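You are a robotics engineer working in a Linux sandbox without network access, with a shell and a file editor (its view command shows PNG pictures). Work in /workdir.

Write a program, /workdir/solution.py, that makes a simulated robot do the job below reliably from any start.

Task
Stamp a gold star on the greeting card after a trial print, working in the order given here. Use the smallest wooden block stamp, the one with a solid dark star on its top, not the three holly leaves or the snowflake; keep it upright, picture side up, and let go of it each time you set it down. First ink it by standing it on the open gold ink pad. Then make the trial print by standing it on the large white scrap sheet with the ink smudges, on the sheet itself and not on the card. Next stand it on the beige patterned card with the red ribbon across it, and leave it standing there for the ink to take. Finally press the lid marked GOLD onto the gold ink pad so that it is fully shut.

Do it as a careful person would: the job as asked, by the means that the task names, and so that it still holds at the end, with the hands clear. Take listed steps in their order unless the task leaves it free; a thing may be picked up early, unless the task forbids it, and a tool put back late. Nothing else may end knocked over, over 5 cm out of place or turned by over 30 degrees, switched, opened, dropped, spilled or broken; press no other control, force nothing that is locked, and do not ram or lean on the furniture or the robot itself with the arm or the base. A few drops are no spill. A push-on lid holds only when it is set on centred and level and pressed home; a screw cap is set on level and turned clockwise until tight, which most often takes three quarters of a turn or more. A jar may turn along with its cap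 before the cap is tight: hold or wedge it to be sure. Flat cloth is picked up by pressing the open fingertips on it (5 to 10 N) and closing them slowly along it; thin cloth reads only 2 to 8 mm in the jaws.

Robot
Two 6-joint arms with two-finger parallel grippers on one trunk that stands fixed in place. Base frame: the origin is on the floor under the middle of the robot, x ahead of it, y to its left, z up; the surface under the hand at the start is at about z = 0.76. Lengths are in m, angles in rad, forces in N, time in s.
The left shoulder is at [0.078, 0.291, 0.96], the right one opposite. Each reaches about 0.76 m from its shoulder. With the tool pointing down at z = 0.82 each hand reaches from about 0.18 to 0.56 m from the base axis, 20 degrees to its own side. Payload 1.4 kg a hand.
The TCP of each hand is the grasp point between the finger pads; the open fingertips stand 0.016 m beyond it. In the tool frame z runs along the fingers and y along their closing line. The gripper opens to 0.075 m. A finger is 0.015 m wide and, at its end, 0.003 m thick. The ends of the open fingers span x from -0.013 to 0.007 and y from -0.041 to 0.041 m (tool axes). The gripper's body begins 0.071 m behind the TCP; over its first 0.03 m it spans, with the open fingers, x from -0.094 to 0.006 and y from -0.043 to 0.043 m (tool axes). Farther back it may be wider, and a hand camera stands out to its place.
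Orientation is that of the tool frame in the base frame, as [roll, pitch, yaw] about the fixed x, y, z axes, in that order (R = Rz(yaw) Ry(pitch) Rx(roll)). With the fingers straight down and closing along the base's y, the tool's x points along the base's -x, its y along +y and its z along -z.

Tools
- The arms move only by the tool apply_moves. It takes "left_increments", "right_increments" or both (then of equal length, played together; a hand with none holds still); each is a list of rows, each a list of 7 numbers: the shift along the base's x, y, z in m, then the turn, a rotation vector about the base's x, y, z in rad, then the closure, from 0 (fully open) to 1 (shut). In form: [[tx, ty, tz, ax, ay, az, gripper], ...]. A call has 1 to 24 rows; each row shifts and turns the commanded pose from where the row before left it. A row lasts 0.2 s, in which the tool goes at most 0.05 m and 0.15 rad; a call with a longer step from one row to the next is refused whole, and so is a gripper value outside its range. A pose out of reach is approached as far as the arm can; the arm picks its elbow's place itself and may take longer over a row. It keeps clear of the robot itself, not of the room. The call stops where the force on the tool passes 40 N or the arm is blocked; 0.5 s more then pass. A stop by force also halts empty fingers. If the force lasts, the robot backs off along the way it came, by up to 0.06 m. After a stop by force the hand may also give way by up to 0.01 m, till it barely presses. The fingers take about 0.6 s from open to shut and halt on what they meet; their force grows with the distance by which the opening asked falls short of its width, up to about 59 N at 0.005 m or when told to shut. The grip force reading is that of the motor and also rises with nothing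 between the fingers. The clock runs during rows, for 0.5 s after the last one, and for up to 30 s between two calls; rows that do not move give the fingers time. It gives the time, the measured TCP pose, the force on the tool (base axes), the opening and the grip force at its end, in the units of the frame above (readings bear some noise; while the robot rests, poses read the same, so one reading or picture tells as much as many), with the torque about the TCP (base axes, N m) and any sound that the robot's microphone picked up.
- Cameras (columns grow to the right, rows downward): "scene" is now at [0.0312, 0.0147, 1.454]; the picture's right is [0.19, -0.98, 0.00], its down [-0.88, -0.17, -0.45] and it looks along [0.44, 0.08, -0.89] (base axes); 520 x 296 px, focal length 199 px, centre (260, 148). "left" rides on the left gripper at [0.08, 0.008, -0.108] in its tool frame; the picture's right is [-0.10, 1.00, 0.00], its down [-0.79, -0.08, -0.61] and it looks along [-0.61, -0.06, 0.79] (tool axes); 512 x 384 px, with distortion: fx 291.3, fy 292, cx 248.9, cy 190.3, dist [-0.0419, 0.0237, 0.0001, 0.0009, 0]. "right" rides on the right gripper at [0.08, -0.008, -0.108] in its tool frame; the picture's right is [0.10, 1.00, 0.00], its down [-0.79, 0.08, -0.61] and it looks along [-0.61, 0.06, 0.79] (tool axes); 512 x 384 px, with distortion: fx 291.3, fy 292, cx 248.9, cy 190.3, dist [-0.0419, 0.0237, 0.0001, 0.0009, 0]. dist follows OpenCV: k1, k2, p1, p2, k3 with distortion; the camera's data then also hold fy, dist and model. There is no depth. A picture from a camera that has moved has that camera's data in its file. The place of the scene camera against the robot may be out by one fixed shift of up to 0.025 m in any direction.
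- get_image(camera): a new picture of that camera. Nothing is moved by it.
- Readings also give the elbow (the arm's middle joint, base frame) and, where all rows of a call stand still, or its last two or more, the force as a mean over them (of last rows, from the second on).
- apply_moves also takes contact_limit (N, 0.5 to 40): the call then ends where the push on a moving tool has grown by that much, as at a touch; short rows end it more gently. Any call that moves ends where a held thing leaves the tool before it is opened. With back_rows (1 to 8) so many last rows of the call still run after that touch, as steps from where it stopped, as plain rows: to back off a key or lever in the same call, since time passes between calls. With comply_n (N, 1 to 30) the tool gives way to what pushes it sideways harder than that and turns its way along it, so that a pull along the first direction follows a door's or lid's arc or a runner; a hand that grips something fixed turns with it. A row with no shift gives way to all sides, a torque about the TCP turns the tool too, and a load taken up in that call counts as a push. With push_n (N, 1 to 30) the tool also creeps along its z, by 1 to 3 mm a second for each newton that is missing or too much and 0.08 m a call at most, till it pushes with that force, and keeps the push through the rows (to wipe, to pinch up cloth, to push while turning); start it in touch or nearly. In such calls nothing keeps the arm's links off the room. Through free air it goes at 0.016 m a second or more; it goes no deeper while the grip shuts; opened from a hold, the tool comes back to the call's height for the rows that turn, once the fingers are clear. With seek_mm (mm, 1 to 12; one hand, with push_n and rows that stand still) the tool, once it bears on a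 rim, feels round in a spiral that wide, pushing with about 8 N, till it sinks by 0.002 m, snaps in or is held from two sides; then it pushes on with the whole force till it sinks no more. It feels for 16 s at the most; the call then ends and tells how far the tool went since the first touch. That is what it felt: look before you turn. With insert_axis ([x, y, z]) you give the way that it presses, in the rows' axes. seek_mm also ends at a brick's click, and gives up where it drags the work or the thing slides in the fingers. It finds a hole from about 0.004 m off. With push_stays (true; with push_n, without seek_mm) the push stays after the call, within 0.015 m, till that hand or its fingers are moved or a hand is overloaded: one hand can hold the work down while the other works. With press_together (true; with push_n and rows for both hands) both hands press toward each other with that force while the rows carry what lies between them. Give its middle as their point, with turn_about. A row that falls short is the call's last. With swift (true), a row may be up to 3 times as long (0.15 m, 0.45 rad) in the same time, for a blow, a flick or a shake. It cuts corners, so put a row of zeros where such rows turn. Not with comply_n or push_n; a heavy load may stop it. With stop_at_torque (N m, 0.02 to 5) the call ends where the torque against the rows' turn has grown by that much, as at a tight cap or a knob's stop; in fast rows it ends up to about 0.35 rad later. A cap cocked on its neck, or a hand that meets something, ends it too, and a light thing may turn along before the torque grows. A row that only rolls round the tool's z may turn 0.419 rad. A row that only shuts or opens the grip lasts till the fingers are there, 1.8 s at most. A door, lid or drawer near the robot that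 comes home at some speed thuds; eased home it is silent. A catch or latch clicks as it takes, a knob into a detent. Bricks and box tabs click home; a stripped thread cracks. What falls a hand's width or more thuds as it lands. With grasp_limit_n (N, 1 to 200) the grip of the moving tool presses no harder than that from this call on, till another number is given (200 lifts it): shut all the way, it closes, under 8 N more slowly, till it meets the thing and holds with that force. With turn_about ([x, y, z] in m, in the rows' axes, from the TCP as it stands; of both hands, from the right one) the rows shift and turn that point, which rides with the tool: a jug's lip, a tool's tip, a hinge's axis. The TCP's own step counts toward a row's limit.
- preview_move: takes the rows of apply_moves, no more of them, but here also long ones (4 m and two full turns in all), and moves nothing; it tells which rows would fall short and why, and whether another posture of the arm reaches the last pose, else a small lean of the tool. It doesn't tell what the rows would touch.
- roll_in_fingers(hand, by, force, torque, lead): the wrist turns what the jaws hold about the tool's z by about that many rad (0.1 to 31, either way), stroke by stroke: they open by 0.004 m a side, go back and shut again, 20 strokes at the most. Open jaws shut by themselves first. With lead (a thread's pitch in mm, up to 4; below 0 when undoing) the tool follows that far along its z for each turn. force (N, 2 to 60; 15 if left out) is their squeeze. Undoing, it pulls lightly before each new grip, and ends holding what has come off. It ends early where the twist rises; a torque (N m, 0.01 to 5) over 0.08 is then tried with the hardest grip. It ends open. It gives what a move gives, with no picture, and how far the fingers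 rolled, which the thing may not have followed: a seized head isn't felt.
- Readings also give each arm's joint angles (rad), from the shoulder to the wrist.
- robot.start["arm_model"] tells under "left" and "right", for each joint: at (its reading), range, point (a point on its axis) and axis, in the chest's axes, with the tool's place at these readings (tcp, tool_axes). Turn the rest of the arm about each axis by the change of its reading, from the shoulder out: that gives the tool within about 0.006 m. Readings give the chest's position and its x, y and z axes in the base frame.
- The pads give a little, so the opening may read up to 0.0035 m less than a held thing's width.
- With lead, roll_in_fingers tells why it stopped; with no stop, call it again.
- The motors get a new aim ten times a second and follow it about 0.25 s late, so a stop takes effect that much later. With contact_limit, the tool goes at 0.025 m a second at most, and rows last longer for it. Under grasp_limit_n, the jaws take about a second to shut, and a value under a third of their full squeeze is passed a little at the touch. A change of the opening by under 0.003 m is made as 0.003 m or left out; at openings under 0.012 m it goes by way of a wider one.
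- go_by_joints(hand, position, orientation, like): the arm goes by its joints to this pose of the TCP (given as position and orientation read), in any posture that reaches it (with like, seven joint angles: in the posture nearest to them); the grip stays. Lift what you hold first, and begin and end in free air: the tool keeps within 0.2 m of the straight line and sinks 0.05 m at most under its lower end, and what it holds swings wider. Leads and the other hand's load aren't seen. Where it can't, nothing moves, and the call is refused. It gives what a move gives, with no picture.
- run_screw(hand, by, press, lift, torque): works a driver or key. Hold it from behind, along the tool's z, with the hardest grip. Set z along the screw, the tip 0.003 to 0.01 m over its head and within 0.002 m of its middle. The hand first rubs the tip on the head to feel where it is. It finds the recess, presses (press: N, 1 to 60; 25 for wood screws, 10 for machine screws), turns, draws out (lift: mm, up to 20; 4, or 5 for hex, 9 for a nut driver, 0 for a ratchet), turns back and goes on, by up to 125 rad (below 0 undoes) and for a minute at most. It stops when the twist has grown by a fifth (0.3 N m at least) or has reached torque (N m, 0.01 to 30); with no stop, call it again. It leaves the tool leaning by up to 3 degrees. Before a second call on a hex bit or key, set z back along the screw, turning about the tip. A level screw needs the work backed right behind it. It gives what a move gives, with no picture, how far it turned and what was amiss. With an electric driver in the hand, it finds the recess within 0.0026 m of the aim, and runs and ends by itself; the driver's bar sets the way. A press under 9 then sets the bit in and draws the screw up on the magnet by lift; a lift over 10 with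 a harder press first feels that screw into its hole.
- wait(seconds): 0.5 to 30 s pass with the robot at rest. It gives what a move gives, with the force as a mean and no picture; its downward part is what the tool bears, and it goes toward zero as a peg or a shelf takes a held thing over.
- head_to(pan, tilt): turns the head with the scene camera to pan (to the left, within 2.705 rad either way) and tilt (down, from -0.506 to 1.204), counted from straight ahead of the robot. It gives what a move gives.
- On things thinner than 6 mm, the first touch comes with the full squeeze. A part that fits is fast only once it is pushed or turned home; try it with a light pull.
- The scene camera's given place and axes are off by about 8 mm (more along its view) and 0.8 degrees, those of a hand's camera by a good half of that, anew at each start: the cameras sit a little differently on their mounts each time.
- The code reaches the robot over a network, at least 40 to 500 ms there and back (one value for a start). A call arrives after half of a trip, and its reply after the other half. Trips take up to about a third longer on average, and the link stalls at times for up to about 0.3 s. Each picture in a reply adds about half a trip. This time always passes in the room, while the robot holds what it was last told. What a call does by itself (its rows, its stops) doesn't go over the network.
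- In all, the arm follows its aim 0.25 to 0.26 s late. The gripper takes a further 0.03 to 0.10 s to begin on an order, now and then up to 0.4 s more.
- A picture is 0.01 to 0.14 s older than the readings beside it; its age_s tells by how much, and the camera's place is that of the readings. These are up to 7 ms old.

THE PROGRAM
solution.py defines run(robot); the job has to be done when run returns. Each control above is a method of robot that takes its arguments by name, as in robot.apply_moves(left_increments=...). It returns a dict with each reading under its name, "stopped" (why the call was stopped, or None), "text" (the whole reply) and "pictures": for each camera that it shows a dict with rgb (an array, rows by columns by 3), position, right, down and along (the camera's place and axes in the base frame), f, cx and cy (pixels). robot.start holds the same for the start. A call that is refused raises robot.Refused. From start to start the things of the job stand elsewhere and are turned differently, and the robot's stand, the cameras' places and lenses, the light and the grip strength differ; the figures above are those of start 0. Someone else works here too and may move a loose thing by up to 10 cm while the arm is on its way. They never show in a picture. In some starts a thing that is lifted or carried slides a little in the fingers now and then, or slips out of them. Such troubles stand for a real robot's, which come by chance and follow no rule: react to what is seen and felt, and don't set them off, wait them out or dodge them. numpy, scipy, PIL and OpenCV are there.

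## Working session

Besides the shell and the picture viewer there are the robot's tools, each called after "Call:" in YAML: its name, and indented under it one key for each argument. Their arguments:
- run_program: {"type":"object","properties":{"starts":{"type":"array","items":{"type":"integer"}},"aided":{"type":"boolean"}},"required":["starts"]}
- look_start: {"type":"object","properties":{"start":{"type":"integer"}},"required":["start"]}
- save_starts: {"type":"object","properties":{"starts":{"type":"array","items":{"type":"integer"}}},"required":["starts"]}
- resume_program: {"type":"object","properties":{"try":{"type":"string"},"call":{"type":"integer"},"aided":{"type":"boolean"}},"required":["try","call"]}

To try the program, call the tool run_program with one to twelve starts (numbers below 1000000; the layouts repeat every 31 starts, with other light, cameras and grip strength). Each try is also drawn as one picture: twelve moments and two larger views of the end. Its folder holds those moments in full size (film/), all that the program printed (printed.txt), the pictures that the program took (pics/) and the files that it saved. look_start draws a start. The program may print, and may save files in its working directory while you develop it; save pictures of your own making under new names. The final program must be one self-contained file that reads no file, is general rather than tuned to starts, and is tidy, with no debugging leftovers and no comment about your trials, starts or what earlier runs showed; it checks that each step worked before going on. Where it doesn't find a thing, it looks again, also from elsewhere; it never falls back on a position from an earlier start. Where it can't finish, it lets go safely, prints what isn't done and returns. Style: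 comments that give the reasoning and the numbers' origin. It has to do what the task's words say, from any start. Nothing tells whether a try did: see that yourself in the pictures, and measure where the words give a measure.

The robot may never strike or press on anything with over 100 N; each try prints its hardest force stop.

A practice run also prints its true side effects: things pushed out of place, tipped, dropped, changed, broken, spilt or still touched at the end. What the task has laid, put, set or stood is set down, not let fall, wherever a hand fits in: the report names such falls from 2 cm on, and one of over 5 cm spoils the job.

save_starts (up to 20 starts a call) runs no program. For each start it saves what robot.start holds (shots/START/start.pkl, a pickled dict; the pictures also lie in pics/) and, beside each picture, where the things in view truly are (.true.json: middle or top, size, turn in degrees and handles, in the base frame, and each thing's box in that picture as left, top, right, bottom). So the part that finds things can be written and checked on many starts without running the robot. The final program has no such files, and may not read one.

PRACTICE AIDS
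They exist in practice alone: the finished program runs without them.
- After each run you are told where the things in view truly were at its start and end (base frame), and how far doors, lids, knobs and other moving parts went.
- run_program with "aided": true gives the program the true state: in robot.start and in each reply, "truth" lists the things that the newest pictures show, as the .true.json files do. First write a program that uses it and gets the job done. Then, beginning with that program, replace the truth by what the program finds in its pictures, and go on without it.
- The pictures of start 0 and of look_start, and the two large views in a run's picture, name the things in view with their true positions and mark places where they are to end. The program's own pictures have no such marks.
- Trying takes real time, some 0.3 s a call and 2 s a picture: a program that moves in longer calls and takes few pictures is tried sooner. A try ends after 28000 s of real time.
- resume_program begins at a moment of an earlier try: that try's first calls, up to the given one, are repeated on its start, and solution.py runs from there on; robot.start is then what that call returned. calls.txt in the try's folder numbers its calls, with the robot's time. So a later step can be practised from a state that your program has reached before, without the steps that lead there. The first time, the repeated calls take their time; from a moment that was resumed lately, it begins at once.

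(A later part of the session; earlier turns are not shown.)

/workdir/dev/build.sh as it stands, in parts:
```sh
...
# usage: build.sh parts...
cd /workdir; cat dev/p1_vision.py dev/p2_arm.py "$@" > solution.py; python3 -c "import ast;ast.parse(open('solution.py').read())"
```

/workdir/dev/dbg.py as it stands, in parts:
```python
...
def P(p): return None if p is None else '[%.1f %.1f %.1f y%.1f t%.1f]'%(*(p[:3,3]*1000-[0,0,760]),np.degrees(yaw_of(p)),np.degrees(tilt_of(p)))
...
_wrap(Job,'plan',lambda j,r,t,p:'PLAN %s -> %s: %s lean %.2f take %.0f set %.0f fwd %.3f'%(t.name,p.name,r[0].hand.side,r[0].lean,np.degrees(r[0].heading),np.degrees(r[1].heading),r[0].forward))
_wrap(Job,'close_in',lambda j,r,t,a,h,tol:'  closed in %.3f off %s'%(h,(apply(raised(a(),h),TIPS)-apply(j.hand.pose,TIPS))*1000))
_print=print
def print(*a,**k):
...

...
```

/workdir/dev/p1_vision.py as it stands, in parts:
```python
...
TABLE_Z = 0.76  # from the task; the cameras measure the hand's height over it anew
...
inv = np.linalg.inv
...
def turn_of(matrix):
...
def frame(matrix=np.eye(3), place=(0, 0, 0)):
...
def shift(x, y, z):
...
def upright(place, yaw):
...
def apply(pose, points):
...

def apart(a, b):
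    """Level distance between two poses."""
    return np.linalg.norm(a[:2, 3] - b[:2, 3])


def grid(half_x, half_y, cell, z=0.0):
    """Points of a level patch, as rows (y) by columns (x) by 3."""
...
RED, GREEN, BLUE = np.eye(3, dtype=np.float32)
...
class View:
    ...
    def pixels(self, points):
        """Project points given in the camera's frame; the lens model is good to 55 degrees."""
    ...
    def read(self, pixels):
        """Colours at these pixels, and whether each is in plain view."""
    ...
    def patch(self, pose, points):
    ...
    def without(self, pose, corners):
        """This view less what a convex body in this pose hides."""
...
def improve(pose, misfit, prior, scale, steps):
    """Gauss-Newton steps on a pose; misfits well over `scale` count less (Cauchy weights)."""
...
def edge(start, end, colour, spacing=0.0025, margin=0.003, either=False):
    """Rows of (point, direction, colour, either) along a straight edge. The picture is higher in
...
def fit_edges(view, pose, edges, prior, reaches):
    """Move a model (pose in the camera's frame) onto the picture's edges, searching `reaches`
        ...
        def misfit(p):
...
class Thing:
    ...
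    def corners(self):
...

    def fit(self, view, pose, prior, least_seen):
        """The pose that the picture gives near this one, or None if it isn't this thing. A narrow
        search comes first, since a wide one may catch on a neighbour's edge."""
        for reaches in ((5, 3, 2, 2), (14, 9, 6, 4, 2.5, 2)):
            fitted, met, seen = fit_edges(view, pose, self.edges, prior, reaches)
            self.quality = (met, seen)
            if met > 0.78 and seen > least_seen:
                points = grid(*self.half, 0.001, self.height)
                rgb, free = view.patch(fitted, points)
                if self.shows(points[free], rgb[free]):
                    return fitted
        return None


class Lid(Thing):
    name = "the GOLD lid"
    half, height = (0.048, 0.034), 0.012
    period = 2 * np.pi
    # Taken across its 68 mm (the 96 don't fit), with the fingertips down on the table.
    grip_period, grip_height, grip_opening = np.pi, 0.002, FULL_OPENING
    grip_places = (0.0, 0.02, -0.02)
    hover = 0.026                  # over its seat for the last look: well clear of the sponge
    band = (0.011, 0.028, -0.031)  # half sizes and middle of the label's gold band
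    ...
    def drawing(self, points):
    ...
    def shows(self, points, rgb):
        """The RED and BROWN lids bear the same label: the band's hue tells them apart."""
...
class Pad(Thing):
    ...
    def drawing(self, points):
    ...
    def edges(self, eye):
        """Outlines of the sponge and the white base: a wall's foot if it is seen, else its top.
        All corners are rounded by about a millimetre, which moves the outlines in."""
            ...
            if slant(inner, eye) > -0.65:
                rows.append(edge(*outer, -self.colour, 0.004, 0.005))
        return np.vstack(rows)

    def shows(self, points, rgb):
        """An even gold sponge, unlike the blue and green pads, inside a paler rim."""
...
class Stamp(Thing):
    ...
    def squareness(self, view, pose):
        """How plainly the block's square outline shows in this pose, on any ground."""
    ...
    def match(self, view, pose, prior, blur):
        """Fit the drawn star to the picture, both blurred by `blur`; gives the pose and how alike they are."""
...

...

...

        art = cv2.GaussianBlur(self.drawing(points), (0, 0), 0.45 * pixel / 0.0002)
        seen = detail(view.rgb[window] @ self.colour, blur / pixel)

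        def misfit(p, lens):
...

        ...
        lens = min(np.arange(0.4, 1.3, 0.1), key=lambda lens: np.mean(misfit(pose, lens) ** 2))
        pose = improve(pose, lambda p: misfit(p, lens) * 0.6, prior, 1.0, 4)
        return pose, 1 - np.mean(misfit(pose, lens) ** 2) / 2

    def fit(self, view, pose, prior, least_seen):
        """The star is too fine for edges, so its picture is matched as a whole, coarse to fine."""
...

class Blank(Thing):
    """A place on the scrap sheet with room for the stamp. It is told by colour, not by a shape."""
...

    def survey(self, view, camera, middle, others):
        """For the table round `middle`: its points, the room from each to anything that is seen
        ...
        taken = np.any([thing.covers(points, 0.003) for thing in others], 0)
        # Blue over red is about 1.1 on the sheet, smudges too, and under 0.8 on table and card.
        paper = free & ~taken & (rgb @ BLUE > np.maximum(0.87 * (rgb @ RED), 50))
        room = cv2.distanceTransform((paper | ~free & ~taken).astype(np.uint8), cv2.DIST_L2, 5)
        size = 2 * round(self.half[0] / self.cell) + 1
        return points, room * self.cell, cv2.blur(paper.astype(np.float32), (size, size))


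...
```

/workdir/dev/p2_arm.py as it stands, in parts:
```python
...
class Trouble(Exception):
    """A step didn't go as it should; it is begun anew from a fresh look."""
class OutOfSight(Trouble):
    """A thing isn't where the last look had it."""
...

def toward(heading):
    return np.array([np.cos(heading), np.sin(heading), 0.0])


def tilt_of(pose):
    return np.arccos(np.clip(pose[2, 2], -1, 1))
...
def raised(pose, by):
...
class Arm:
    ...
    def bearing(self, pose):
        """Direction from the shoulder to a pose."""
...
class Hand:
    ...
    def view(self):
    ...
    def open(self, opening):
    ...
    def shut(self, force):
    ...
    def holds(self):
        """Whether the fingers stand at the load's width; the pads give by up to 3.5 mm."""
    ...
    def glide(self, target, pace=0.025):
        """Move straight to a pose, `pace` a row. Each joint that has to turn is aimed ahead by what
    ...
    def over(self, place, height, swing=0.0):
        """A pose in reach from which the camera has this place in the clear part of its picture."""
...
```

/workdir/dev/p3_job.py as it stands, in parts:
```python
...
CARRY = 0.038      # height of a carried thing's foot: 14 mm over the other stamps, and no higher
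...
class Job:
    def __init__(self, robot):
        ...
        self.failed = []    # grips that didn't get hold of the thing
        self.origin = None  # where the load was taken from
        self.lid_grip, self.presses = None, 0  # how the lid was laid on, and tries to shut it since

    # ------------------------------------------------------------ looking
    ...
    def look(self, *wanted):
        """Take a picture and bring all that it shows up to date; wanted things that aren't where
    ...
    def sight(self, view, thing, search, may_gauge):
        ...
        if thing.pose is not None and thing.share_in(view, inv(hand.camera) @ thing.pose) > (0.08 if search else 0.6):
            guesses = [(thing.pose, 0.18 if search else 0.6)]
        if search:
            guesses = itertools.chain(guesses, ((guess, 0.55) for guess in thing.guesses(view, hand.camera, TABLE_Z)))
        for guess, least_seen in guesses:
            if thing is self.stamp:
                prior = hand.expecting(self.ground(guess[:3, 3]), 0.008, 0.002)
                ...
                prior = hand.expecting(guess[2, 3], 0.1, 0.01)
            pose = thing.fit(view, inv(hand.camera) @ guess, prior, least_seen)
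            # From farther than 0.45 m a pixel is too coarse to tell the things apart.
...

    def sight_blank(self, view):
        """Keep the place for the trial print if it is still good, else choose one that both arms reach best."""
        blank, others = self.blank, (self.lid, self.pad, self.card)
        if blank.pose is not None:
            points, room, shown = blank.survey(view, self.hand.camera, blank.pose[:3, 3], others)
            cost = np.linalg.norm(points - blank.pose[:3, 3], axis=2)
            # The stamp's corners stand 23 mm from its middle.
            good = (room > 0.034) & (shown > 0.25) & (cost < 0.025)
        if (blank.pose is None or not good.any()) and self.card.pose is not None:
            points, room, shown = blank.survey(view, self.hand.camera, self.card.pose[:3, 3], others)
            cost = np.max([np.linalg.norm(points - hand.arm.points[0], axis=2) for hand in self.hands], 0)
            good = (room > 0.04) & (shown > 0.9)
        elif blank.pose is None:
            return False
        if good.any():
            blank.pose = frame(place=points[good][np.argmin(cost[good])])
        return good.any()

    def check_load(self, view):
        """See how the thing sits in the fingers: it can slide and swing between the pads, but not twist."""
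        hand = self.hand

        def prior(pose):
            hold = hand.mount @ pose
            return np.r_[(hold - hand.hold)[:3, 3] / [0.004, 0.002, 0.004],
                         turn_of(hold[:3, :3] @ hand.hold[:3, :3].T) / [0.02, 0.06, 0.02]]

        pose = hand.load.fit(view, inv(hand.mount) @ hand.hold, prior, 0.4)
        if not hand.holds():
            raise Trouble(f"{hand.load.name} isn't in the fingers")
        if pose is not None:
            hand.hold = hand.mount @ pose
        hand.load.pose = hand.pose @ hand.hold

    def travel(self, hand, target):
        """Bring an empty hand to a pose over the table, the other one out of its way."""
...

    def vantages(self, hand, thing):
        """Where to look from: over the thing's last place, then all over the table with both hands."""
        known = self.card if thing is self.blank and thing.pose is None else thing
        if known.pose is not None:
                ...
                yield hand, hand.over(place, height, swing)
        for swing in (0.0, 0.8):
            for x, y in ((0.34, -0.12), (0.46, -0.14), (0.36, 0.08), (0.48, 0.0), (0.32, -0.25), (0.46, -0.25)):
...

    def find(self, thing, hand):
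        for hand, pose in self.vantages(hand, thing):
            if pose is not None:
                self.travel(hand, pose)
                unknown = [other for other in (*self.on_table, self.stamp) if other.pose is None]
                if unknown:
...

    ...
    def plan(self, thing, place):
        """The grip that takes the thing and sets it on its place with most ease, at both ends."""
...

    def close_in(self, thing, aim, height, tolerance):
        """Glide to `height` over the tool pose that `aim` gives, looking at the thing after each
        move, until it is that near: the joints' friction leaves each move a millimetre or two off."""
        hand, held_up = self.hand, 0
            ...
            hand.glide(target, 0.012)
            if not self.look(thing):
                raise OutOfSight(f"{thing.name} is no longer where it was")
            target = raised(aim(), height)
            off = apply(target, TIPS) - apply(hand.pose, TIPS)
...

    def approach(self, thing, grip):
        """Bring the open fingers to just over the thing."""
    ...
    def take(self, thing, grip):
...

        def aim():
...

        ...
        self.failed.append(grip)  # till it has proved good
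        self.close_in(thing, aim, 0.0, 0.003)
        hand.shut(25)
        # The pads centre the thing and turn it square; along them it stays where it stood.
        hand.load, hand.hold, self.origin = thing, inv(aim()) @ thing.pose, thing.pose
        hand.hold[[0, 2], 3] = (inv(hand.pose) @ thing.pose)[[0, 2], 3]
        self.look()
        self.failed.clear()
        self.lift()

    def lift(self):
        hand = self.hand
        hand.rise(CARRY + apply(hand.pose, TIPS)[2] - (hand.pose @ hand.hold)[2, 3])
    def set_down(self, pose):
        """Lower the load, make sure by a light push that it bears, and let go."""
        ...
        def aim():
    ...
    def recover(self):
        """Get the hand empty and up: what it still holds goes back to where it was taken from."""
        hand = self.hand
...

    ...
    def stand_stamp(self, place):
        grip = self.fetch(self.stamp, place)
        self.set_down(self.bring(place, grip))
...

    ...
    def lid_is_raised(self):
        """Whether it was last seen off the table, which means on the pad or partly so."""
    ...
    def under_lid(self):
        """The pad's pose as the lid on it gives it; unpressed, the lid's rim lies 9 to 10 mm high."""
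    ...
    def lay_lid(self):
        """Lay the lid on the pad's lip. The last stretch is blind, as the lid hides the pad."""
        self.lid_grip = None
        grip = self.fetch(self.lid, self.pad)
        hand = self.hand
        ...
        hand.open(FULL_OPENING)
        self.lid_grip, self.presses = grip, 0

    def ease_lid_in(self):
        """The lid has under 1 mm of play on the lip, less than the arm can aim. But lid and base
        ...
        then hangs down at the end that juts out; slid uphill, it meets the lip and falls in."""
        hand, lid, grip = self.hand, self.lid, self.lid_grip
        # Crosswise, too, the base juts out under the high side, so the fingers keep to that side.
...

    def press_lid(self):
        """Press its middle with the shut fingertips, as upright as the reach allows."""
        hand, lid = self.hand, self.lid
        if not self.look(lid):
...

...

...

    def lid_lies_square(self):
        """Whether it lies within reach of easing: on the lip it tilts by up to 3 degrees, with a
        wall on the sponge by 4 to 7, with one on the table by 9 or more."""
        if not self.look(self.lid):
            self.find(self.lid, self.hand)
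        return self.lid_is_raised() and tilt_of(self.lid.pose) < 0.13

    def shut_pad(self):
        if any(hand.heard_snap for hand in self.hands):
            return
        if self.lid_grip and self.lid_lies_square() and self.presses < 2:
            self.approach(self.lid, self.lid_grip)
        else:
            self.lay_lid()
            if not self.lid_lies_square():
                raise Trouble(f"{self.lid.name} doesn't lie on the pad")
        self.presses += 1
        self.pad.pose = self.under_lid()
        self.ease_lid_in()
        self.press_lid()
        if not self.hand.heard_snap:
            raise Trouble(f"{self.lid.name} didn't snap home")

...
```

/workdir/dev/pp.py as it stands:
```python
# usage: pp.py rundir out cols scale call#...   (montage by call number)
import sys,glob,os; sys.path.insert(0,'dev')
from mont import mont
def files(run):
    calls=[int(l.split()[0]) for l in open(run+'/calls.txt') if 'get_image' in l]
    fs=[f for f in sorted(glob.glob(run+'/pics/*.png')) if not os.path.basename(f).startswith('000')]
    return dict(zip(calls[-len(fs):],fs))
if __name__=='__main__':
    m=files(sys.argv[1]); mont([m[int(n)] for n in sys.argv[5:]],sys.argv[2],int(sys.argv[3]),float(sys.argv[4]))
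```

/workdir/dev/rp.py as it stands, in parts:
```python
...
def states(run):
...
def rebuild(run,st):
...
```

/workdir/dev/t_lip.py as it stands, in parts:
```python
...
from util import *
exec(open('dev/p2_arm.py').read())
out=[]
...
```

View /tmp/m1.png

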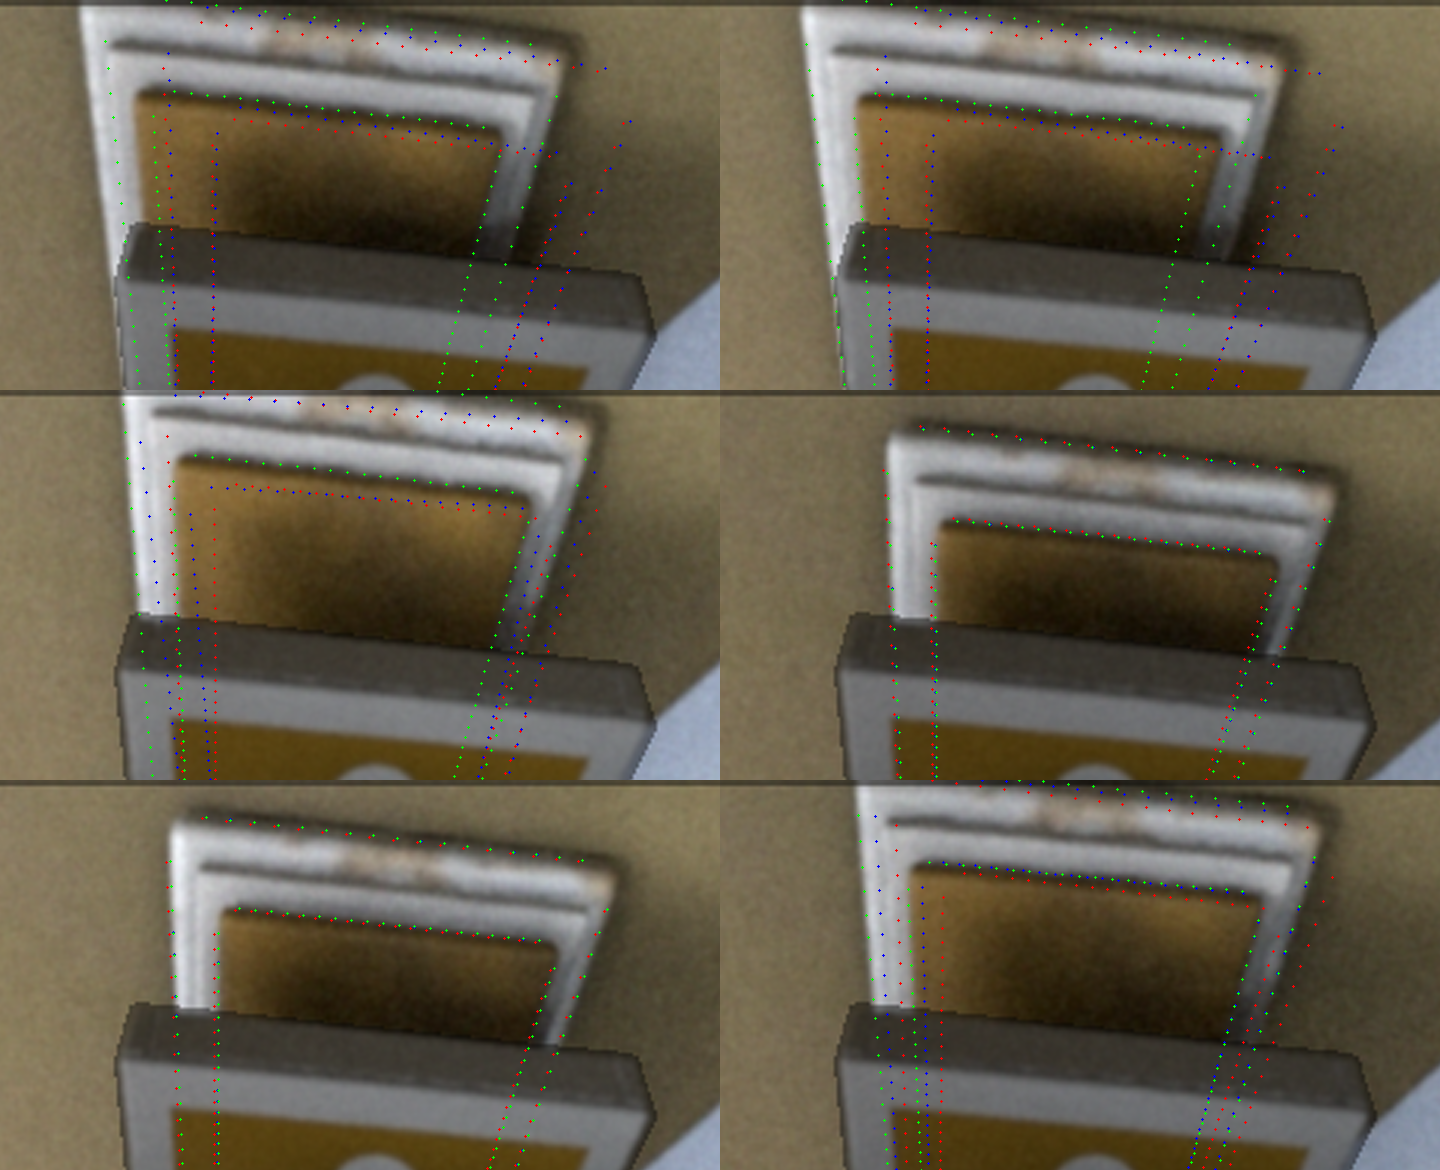

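```bash
cd /workdir && python3 - <<'E'
s=open('dev/p1_vision.py').read()
a=s.index('    def fit(self, view, pose, prior, least_seen):\n        """The pose that'); b=s.index('class Lid(')
s=s[:a]+'''    def fit(self, view, pose, prior, expected):
        """The pose that the picture gives near this one, or None if it isn't this thing. A narrow
        search comes first, since a wide one may catch on a neighbour's edge. Less is asked of a
        thing that is `expected` there, and it is sought up to 15 mm round: so far the readings
        drift over a longer move."""
        wide = (14, 9, 6, 4, 2.5, 2)
        starts = [(pose, (5, 3, 2, 2)), (pose, wide)]
        if expected:
            starts += [(pose @ shift(*0.009 * toward(angle)), wide) for angle in np.arange(6) * np.pi / 3]
        best, best_met = None, 0.65 if expected else 0.78
        for start, reaches in starts:
            fitted, met, seen = fit_edges(view, start, self.edges, prior, reaches)
            if best is None: self.quality = (met, seen)
            if met > best_met and seen > (0.18 if expected else 0.55):
                points = grid(*self.half, 0.001, self.height)
                rgb, free = view.patch(fitted, points)
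                self.quality = (met, seen)
                if self.shows(points[free], rgb[free]):
                    best, best_met = fitted, met
            if best_met > 0.82:
                break
        return best


'''+s[b:]
s=s.replace('''def apart(a, b):''','''def toward(heading):
    return np.array([np.cos(heading), np.sin(heading), 0.0])


def apart(a, b):''')
s=s.replace("rows.append(edge(*outer, -self.colour, 0.004, 0.005))","rows.append(edge(*outer, 1.2 * BLUE - 0.4 * RED, 0.004, 0.005))")
s=s.replace('''        art = cv2.GaussianBlur(self.drawing(points), (0, 0), 0.45 * pixel / 0.0002)
''','''        steepness = max((inv(pose)[2, 3] - self.height) / np.linalg.norm(pose[:3, 3]), 0.2)
        art = cv2.GaussianBlur(self.drawing(points), (0, 0), 0.35 * pixel / steepness / 0.0002)
''')
s=s.replace('''        pose = improve(pose, lambda p: misfit(p, lens) * 0.6, prior, 1.0, 4)
''','''        # Neighbouring pixels err alike, so each counts for little against the prior.
        pose = improve(pose, lambda p: misfit(p, lens) * 0.2, prior, 0.33, 4)
''')
a=s.index('    def fit(self, view, pose, prior, least_seen):\n        """The star'); b=s.index('class Blank(')
s=s[:a]+'''    def fit(self, view, pose, prior, expected):
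        """The star is too fine for edges, so its picture is matched as a whole, coarse to fine."""
        for blur in (0.002, 0.001, 0.0003):
            pose, score = self.match(view, pose, prior, blur)
        self.quality = (score,)
        if score < 0.65:
            return None
        # The star fits five ways; the block's outline tells which is meant.
        star = shift(0, self.star_y, 0)
        ways = [pose @ star @ upright((0, 0, 0), k * self.period) @ inv(star) for k in range(5)]
        pose = max(ways, key=lambda way: self.squareness(view, way) - 0.01 * np.linalg.norm(prior(way)))
        pose, score = self.match(view, pose, prior, 0.0003)
        self.quality = (score, self.squareness(view, pose))
        return pose if score > (0.72 if expected else 0.85) and self.squareness(view, pose) > 0.2 else None


'''+s[b:]
a=s.index('        # Blue over red is about 1.1'); b=s.index('        size = 2 * round(self.half[0]')
s=s[:a]+'''        # Blue over red is about 1.1 on the sheet, smudges too, and under 0.8 on table and card.
        paper = free & ~taken & (rgb @ BLUE > np.maximum(0.87 * (rgb @ RED), 35))
        # Specks, such as the core of a held stamp's shadow, don't count.
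        other = cv2.morphologyEx(np.uint8(taken | free & ~paper), cv2.MORPH_OPEN, np.ones((5, 5), np.uint8))
        room = cv2.distanceTransform(1 - other, cv2.DIST_L2, 5)
'''+s[b:]
open('dev/p1_vision.py','w').write(s)

s=open('dev/p2_arm.py').read()
s=s.replace('''def toward(heading):
    return np.array([np.cos(heading), np.sin(heading), 0.0])


''','')
open('dev/p2_arm.py','w').write(s)

s=open('dev/p3_job.py').read()
s=s.replace('''            guesses = [(thing.pose, 0.18 if search else 0.6)]
        if search:
            guesses = itertools.chain(guesses, ((guess, 0.55) for guess in thing.guesses(view, hand.camera, TABLE_Z)))
        for guess, least_seen in guesses:
''','''            guesses = [thing.pose]
        if search:
            guesses = itertools.chain(guesses, thing.guesses(view, hand.camera, TABLE_Z))
        for guess in guesses:
''')
s=s.replace("pose = thing.fit(view, inv(hand.camera) @ guess, prior, least_seen)","pose = thing.fit(view, inv(hand.camera) @ guess, prior, expected=search and guess is thing.pose)")
a=s.index('    def sight_blank(');b=s.index('    def travel(')
s=s[:a]+'''    def sight_blank(self, view):
        """Choose the place for the trial print that both arms reach best; on the way there, keep
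        to it while it is still good."""
        hand, blank, others = self.hand, self.blank, (self.lid, self.pad, self.card)
        if hand.load:
            points, room, shown = blank.survey(view, hand.camera, blank.pose[:3, 3], others)
            cost = np.linalg.norm(points - blank.pose[:3, 3], axis=2)
            good = (room > 0.034) & (shown > 0.25) & (cost < 0.025)  # the stamp's corners reach 23 mm
        if not hand.load or not good.any():
            points, room, shown = blank.survey(view, hand.camera, self.card.pose[:3, 3], others)
            cost = np.max([np.linalg.norm(points - each.arm.points[0], axis=2) for each in self.hands], 0)
            good = (room > 0.044) & (shown > 0.9)
        if good.any():
            blank.pose = frame(place=points[good][np.argmin(cost[good])])
        return good.any()

    def check_load(self, view):
        """See how the thing sits in the fingers: it can slide down and swing between the pads,
        but not twist."""
        hand = self.hand

        def prior(pose):
            hold = hand.mount @ pose
            return np.r_[(hand.pose @ (hold - hand.hold))[:3, 3] / [0.0015, 0.0015, 0.005],
                         turn_of(hold[:3, :3] @ hand.hold[:3, :3].T) / [0.02, 0.06, 0.02]]

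        if not hand.holds():
            raise Trouble(f"{hand.load.name} isn't in the fingers")
        pose = hand.load.fit(view, inv(hand.mount) @ hand.hold, prior, expected=True)
        if pose is not None:
            hand.hold = hand.mount @ pose
        hand.load.pose = hand.pose @ hand.hold

'''+s[b:]
a=s.index('        known = self.card if thing is self.blank');b=s.index('        for swing in (0.0, 0.8):')
s=s[:a]+'''        if thing is self.blank:  # the sheet lies under the card; look at its near part first
            back = toward(hand.arm.bearing(self.card.pose))
            for distance in (0.18, 0.08):
                yield hand, hand.over(self.card.pose[:3, 3] - distance * back, 0.18)
        elif thing.pose is not None:
            for height, swing in ((0.11, 0.0), (0.18, 0.0), (0.15, 0.9), (0.15, -0.9)):
                yield hand, hand.over(thing.pose[:3, 3], height, swing)
'''+s[b:]
s=s.replace('''    def find(self, thing, hand):
        for hand, pose in self.vantages(hand, thing):
''','''    def find(self, thing, hand):
        if thing is self.blank and self.card.pose is None:
            self.find(self.card, hand)
        for hand, pose in self.vantages(hand, thing):
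''')
s=s.replace('''    def close_in(self, thing, aim, height, tolerance):
        """Glide to `height` over the tool pose that `aim` gives, looking at the thing after each
        move, until it is that near: the joints' friction leaves each move a millimetre or two off."""''','''    def close_in(self, thing, aim, height, tolerance, watch=True):
        """Glide to `height` over the tool pose that `aim` gives, looking at the thing after each
        move, until it is that near: the joints' friction leaves each move a millimetre or two off."""''')
s=s.replace("            if not self.look(thing):\n                raise OutOfSight(f\"{thing.name} is no longer where it was\")\n            target","            if watch and not self.look(thing):\n                raise OutOfSight(f\"{thing.name} is no longer where it was\")\n            target")
s=s.replace('''        self.close_in(thing, aim, 0.0, 0.003)
        hand.shut(25)
        # The pads centre the thing and turn it square; along them it stays where it stood.
        hand.load, hand.hold, self.origin = thing, inv(aim()) @ thing.pose, thing.pose
''','''        self.close_in(thing, aim, 0.0, 0.003, watch=False)  # from so low its top is seen too flat
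        if not (thing is self.lid and self.lid_is_raised()):
            self.homes[thing] = thing.pose
        hand.shut(25)
        # The pads centre the thing and turn it square; along them it stays where it stood.
        hand.load, hand.hold = thing, inv(aim()) @ thing.pose
''')
s=s.replace('''        self.origin = None  # where the load was taken from
        self.lid_grip, self.presses = None, 0  # how the lid was laid on, and tries to shut it since
''','''        self.homes = {}     # where each thing last stood well, to put it back
        self.presses = 0    # tries to shut the lid since it was laid on
''')
s=s.replace('''            self.lift()
            hand.glide(raised(self.origin, TABLE_Z + CARRY - self.origin[2, 3]) @ inv(hand.hold), 0.012)
            self.set_down(self.origin)
''','''            home = self.homes[hand.load]
            self.lift()
            hand.glide(raised(home, TABLE_Z + CARRY - home[2, 3]) @ inv(hand.hold), 0.012)
            self.set_down(home)
''')
s=s.replace("what it still holds goes back to where it was taken from.","what it still holds goes back to where it stood.")
s=s.replace('''        self.lid_grip = None
        grip = self.fetch''','''        grip = self.fetch''')
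s=s.replace('''        self.lid_grip, self.presses = grip, 0

    def ease_lid_in(self):''','''        self.presses = 0
        return grip

    def ease_lid_in(self, grip):''')
s=s.replace("hand, lid, grip = self.hand, self.lid, self.lid_grip","hand, lid = self.hand, self.lid")
a=s.index('    def lid_lies_square(');b=s.index('        self.press_lid()\n        if not self.hand.heard_snap')
s=s[:a]+'''    def lid_lies_square(self):
        """Whether easing can get it in. On the lip it tilts by up to 3 degrees and with one wall
        on the sponge by 4 to 7; wholly on the sponge it lies 15 mm high."""
        return self.lid_is_raised() and self.lid.pose[2, 3] < TABLE_Z + 0.014 and tilt_of(self.lid.pose) < 0.12

    def shut_pad(self):
        if any(hand.heard_snap for hand in self.hands):
            return
        self.find(self.lid, self.hand)
        if self.lid_lies_square() and self.presses < 2:
            self.pad.pose = self.under_lid()
            grip = self.plan(self.lid, self.pad)[0]
            self.approach(self.lid, grip)
        else:
            grip = self.lay_lid()
            if not (self.look(self.lid) and self.lid_lies_square()):
                raise Trouble(f"{self.lid.name} doesn't lie square on the pad")
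        self.presses += 1
        self.ease_lid_in(grip)
'''+s[b:]
open('dev/p3_job.py','w').write(s)
d=open('dev/dbg.py').read()
d=d.replace("lambda j,r,t,a,h,tol:'  closed","lambda j,r,t,a,h,tol,**k:'  closed")
open('dev/dbg.py','w').write(d)
E
cat > dev/t_rp.py <<'E'
# replay looks of runs; print those whose outcome differs / fails. usage: t_rp.py filter run...
import sys;flt=sys.argv[1];runs=sys.argv[2:]
exec(open('dev/rp.py').read())
import time
for run in runs:
    for n,st in states(run).items():
        if not eval(flt): continue
        j,w=rebuild(run,st);t=time.time()
        try: ok=j.look(*w)
        except Trouble as e: ok=str(e)
        print(run[5:],n,st['ok'],'->',ok,*['%s %s was %s %s'%(k,P(getattr(j,k).pose),P(st['after'][k]),np.round(np.array(getattr(getattr(j,k),'quality',()),float),2)) for k in st['wanted']],'hold %s %s'%(j.hand.hold[:3,3]*1000,np.round(np.array(j.hand.load.quality,float),2)[:2]) if st['load'] else '','%.1fs'%(time.time()-t))
E
python3 dev/t_rp.py "st['load']=='lid' and 'pad' in st['wanted'] and apart(st['poses']['pad'],st['read'])<0.03 and n<215" runs/018_start1 runs/018_start3 runs/018_start4 | cut -c1-200;  python3 dev/t_rp.py "st['load']=='stamp' and 'blank' in st['wanted'] and n<95" runs/018_start4 runs/018_start2| cut -c1-200
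```

```text
018_start1 184 False -> True pad [497.0 -109.7 0.4 y25.1 t0.4] was [495.8 -98.4 0.1 y24.8 t0.3] [0.82 0.36 0.61 0.65 0.92] hold [ 4.02  0.09 24.35] [0.85 0.85] 0.5s
018_start1 186 False -> True pad [496.7 -108.5 0.8 y25.3 t0.3] was [495.8 -98.4 0.1 y24.8 t0.3] [0.85 0.37 0.6  0.64 0.92] hold [ 4.03  0.1  24.34] [0.84 0.85] 0.3s
018_start1 192 True -> True pad [496.8 -109.8 0.6 y25.2 t0.3] was [496.8 -109.8 0.6 y25.1 t0.4] [0.91 0.34 0.61 0.66 0.95] hold [ 3.94  0.08 24.43] [0.94 0.85] 0.1s
018_start1 194 False -> True pad [496.5 -109.2 1.2 y25.2 t0.5] was [496.8 -109.8 0.6 y25.1 t0.4] [0.74 0.36 0.69 0.65 0.95] hold [ 3.93  0.12 24.49] [0.97 0.85] 0.6s
018_start1 196 False -> True pad [496.4 -109.4 0.3 y25.1 t0.5] was [496.8 -109.8 0.6 y25.1 t0.4] [0.73 0.37 0.66 0.63 0.96] hold [ 3.91  0.09 24.5 ] [0.96 0.85] 0.6s
018_start1 202 True -> True pad [495.9 -107.4 0.6 y25.4 t0.4] was [495.9 -107.4 0.6 y25.5 t0.4] [0.85 0.36 0.65 0.65 0.95] hold [ 3.96  0.12 24.4 ] [0.94 0.85] 0.2s
018_start1 204 False -> True pad [503.2 -107.8 -8.8 y25.5 t0.9] was [495.9 -107.4 0.6 y25.5 t0.4] [0.69 0.32 0.68 0.69 0.92] hold [ 3.94  0.12 24.47] [0.97 0.85] 0.4s
018_start1 207 False -> True pad [496.5 -108.4 0.9 y25.2 t0.1] was [495.9 -107.4 0.6 y25.5 t0.4] [0.71 0.34 0.67 0.69 0.95] hold [ 3.94  0.11 24.46] [0.94 0.85] 0.4s
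018_start3 140 True -> True pad [425.3 -75.2 -0.2 y86.7 t0.3] was [425.3 -75.2 -0.2 y86.7 t0.3] [0.96 0.25 0.55 0.62 0.94] hold [ 1.73  0.11 18.96] [0.92 0.83] 0.1s
018_start3 142 True -> True pad [425.2 -74.9 -0.7 y86.8 t0.1] was [425.2 -74.9 -0.6 y86.8 t0.1] [0.89 0.24 0.55 0.63 0.94] hold [ 1.73  0.12 18.95] [0.9  0.83] 0.1s
018_start4 190 True -> True pad [497.2 -69.1 1.6 y168.7 t0.4] was [497.2 -69.1 1.6 y168.7 t0.3] [1.   0.24 0.71 0.64 0.96] hold [ 2.99 -0.   18.99] [0.99 0.83] 0.2s
018_start4 192 True -> True pad [497.2 -69.1 1.4 y168.6 t0.4] was [497.2 -69.1 1.4 y168.7 t0.4] [1.   0.25 0.71 0.65 0.96] hold [ 2.99 -0.01 18.99] [0.99 0.83] 0.1s
018_start4 71 True -> True blank [437.1 79.0 0.0 y0.0 t0.0] was [437.1 79.0 0.0 y0.0 t0.0] [] hold [ 4.82 -0.19 27.11] [0.88 0.51] 0.2s
018_start4 73 True -> True blank [437.1 79.0 0.0 y0.0 t0.0] was [360.2 84.0 0.0 y0.0 t0.0] [] hold [ 1.06  0.27 32.16] [0.89 0.6 ] 0.2s
018_start4 76 True -> True blank [360.2 84.0 0.0 y0.0 t0.0] was [360.2 84.0 0.0 y0.0 t0.0] [] hold [-0.26  0.44 33.98] [0.9  0.53] 0.2s
018_start4 78 True -> True blank [360.2 84.0 0.0 y0.0 t0.0] was [360.2 84.0 0.0 y0.0 t0.0] [] hold [ 4.58 -0.02 27.46] [0.86 0.62] 0.2s
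018_start4 80 True -> True blank [360.2 84.0 0.0 y0.0 t0.0] was [331.6 62.7 0.0 y0.0 t0.0] [] hold [ 6.41 -0.29 25.2 ] [0.87 0.6 ] 0.2s
018_start4 83 True -> True blank [331.6 62.7 0.0 y0.0 t0.0] was [331.6 62.7 0.0 y0.0 t0.0] [] hold [ 4.59 -0.06 27.56] [0.87 0.61] 0.2s
018_start4 85 True -> True blank [331.6 62.7 0.0 y0.0 t0.0] was [331.6 62.7 0.0 y0.0 t0.0] [] hold [ 4.57 -0.06 27.54] [0.83 0.62] 0.2s
018_start4 87 True -> True blank [331.6 62.7 0.0 y0.0 t0.0] was [441.6 58.7 0.0 y0.0 t0.0] [] hold [ 4.57 -0.03 27.53] [0.83 0.55] 0.2s
018_start4 90 True -> True blank [441.6 58.7 0.0 y0.0 t0.0] was [441.6 58.7 0.0 y0.0 t0.0] [] hold [ 4.6  -0.01 27.57] [0.84 0.62] 0.2s
018_start2 71 True -> True blank [377.4 101.0 0.0 y0.0 t0.0] was [377.4 101.0 0.0 y0.0 t0.0] [] hold [ 3.06  0.01 25.11] [0.91 0.58] 0.2s
018_start2 73 True -> True blank [381.4 95.0 0.0 y0.0 t0.0] was [385.4 93.0 0.0 y0.0 t0.0] [] hold [ 5.34 -0.06 22.48] [0.91 0.52] 0.2s
018_start2 75 True -> True blank [387.4 89.0 0.0 y0.0 t0.0] was [391.4 87.0 0.0 y0.0 t0.0] [] hold [ 5.59 -0.07 22.18] [0.9  0.52] 0.2s
018_start2 77 True -> True blank [395.4 83.0 0.0 y0.0 t0.0] was [399.4 79.0 0.0 y0.0 t0.0] [] hold [ 8.55 -0.04 18.99] [0.87 0.48] 0.2s
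018_start2 79 True -> True blank [401.4 75.0 0.0 y0.0 t0.0] was [405.4 73.0 0.0 y0.0 t0.0] [] hold [ 8.57 -0.01 19.02] [0.87 0.47] 0.2s
018_start2 81 True -> True blank [405.4 69.0 0.0 y0.0 t0.0] was [405.4 63.0 0.0 y0.0 t0.0] [] hold [10.76 -0.08 16.69] [0.86 0.42] 0.2s
018_start2 83 True -> True blank [405.4 63.0 0.0 y0.0 t0.0] was [411.4 57.0 0.0 y0.0 t0.0] [] hold [11.78 -0.35 15.47] [0.86 0.42] 0.2s
018_start2 85 True -> True blank [411.4 57.0 0.0 y0.0 t0.0] was [425.4 57.0 0.0 y0.0 t0.0] [] hold [11.79 -0.3  15.51] [0.87 0.47] 0.2s
018_start2 88 True -> True blank [425.4 57.0 0.0 y0.0 t0.0] was [425.4 57.0 0.0 y0.0 t0.0] [] hold [12.26 -0.57 14.84] [0.87 0.48] 0.2s
018_start2 90 True -> True blank [425.4 57.0 0.0 y0.0 t0.0] was [425.4 57.0 0.0 y0.0 t0.0] [] hold [12.01 -0.43 15.15] [0.87 0.57] 0.3s
018_start2 92 True -> True blank [425.4 57.0 0.0 y0.0 t0.0] was [435.4 55.0 0.0 y0.0 t0.0] [] hold [12.   -0.39 15.19] [0.87 0.49] 0.3s
018_start2 94 True -> True blank [447.4 55.0 0.0 y0.0 t0.0] was [451.4 55.0 0.0 y0.0 t0.0] [] hold [12.03 -0.39 15.17] [0.85 0.5 ] 0.3s
```

```bash
cd /workdir && cat > /tmp/t.py <<'E'
exec(open('dev/rp.py').read())
run='runs/018_start2';S=states(run);ims=[]
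for n in (71,73,77,83,90,94):
        st=S[n]
        j,w=rebuild(run,st);h=j.hand;v=h.view()
        if h.load: v=v.without(inv(h.mount)@h.hold,h.load.corners())
        rgb=v.rgb;paper=(rgb@BLUE>np.maximum(0.87*(rgb@RED),35));ratio=rgb@BLUE>0.87*(rgb@RED)
        im=np.clip(rgb*1.3,0,255).astype(np.uint8)[...,::-1].copy()
        im[~ratio&(v.free>0),2]=200;im[ratio&~paper&(v.free>0),1]=200
        c=v.pixels(apply(inv(h.camera),j.blank.pose[:3,3]+0.034*np.array([toward(a) for a in np.arange(0,6.28,0.2)])))
        for p in c: cv2.circle(im,tuple(int(x) for x in p),1,(255,0,0),-1)
        print(n,rgb[20,250],rgb[60,250],rgb[100,250],rgb[115,250],rgb[60,480],rgb[60,10])
        cv2.putText(im,str(n),(5,20),0,0.6,(0,255,0));ims.append(im[:290])
cv2.imwrite('/tmp/m1.png',np.vstack([np.hstack(ims[i:i+3]) for i in range(0,len(ims),3)]))
E
python3 /tmp/t.py
```

```text
71 [186.83 186.49 194.96] [183.39 179.57 187.12] [172.44 169.98 179.7 ] [166.84 162.95 170.42] [50.93 41.21 30.21] [138.16 116.85  82.29]
73 [208.59 207.52 218.51] [203.64 202.22 211.39] [186.55 184.66 193.36] [170.65 169.89 178.92] [57.42 46.72 33.84] [127.45 108.17  80.22]
77 [185.24 183.93 193.43] [178.67 177.7  186.42] [163.42 162.45 169.45] [150.05 150.49 158.45] [50.09 40.74 30.68] [93.11 79.45 58.74]
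83 [127.62 107.37  73.76] [189.57 187.19 196.17] [173.25 171.79 180.34] [163.25 163.02 170.97] [55.55 43.78 33.32] [239.63 226.85 219.91]
90 [198.71 195.74 202.97] [198.05 195.46 203.13] [188.22 185.38 191.02] [177.75 172.88 178.95] [52.25 41.76 30.73] [141.98 120.19  86.64]
94 [122.83 102.11  69.  ] [121.83 100.48  71.01] [177.03 176.01 183.73] [157.28 158.08 166.74] [55.63 45.01 31.05] [136.7  116.7   80.87]
```

View /tmp/m1.png

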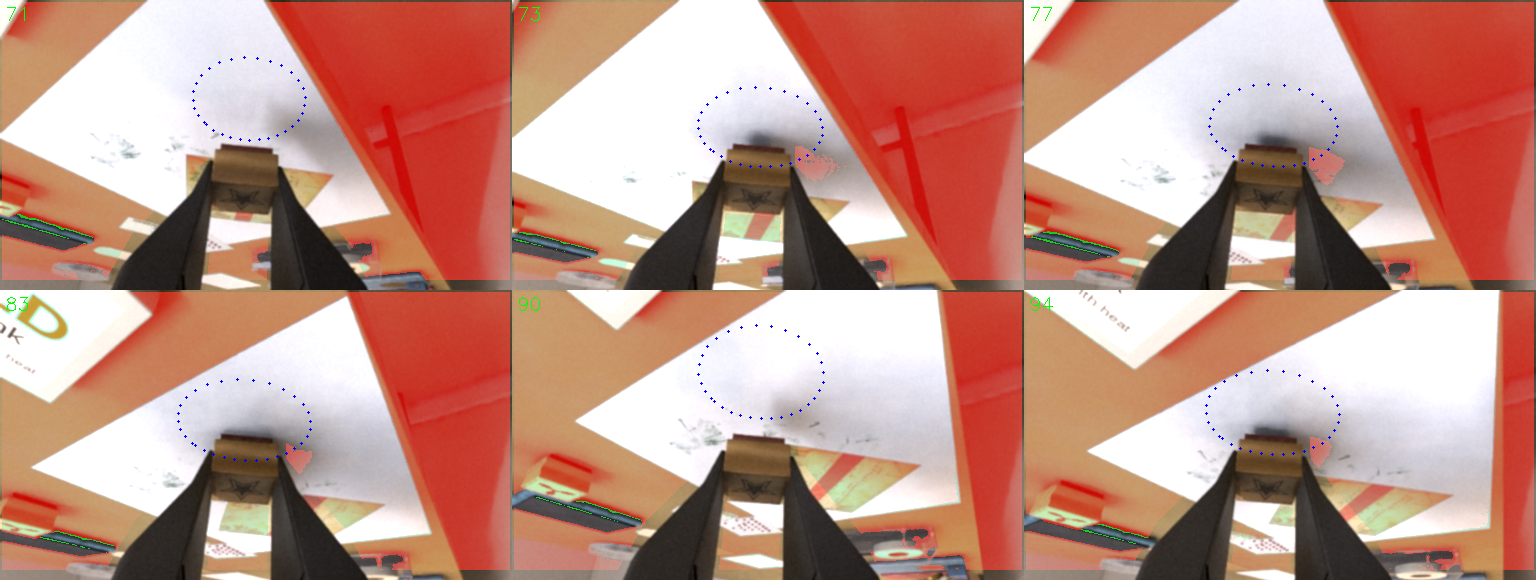

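```bash
cd /workdir && ls shots | tr '\n' ' '; cat > /tmp/t.py <<'E'
exec(open('dev/rp.py').read())
import glob
L=pickle.load(open('dev/layouts.pkl','rb'))
for d in sorted(glob.glob('shots/*'),key=lambda d:int(d.split('/')[1])):
    s=pickle.load(open(d+'/start.pkl','rb'));n=int(d.split('/')[1]);o=[]
    for side in ('left','right'):
        rgb=cv2.GaussianBlur(s['pictures'][side]['rgb'].astype(np.float32),(0,0),2)[:270]
        r=rgb[...,2]/np.maximum(rgb[...,0],1);b=rgb[...,0]>70
        h,e=np.histogram(r[b],np.arange(0.3,1.5,0.03));h=h/h.sum()
        pk=[(round(e[i]+.015,2),round(h[i],2)) for i in range(1,len(h)-1) if h[i]>0.04 and h[i]>=h[i-1] and h[i]>=h[i+1]]
        o.append(' '.join('%.2f'%p[0] for p in pk))
    print(n,' | '.join(o))
E
python3 /tmp/t.py
```

```text
0 1 10 11 12 13 14 15 16 17 18 19 2 20 21 22 23 24 25 26 27 28 29 3 30 4 5 6 7 8 9 0 0.49 0.55 0.64 0.73 1.00 1.12 | 0.64 0.70 0.88 0.94
1 0.46 0.52 0.61 0.67 0.94 1.06 | 0.67 1.00 1.18
2 0.52 0.58 0.67 0.76 1.06 1.18 | 0.58 0.82 0.91 1.03
3 0.55 0.70 1.00 1.12 | 0.64 0.70 0.97 1.03 1.12
4 0.61 0.67 0.76 1.06 1.21 | 0.64 0.70 0.97 1.12
5 0.52 0.67 0.73 1.06 1.12 | 0.64 0.70 0.97 1.09
6 0.55 0.82 1.09 1.24 | 0.67 0.91 0.97
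7 0.52 0.64 0.73 1.03 1.15 | 0.58 0.91
8 0.52 0.64 0.73 1.00 1.12 | 0.64 0.91 1.00 1.09
9 0.49 0.55 0.61 0.70 1.00 1.09 | 0.61 0.67 0.88 0.94 1.00
10 0.55 0.61 0.70 1.00 1.09 | 0.64 0.70 0.85 0.97
11 0.43 0.55 0.64 0.76 1.06 1.12 | 0.61 0.82 0.88 1.00
12 0.52 0.64 0.73 1.03 1.12 | 0.61 0.91 1.06
13 0.55 0.67 0.76 1.09 1.18 | 0.61 0.70 0.85 0.94
14 0.43 0.52 0.61 0.85 0.91 | 0.70 1.00 1.15
15 0.52 0.70 0.79 1.09 1.21 | 0.61 0.76 0.94
16 0.58 0.67 0.76 1.03 1.12 | 0.70 1.00 1.12
17 0.55 0.64 0.70 1.00 1.09 | 0.67 0.97 1.15
18 0.94 1.06 | 0.64 0.97 1.12
19 0.55 0.70 1.03 1.15 | 0.61 0.94 1.09
20 0.49 0.55 0.64 0.70 1.00 1.12 | 0.67 1.00 1.15
21 0.49 0.64 0.73 1.03 1.15 | 0.73 1.00 1.06 1.24
22 0.49 0.61 0.70 0.97 1.09 | 0.64 0.76 0.85 0.94 1.00
23 0.52 0.58 0.67 0.97 1.06 | 0.67 1.00 1.15
24 0.49 0.61 0.70 0.94 1.06 | 0.61 0.82 0.88 0.94
25 0.55 0.64 0.73 1.03 1.09 | 0.64 0.97 1.15
26 0.46 0.52 0.58 0.67 0.94 1.06 | 0.61 0.67 0.88 0.94
27 0.55 0.64 0.70 1.03 1.12 | 0.64 1.00 1.09
28 0.64 0.70 1.03 1.12 | 0.64 0.70 0.91 0.97
29 0.49 0.55 0.64 0.70 1.00 1.12 | 0.67 0.94 1.06
30 0.55 0.64 0.70 1.06 1.12 | 0.58 0.67 0.76 0.85 0.97
```

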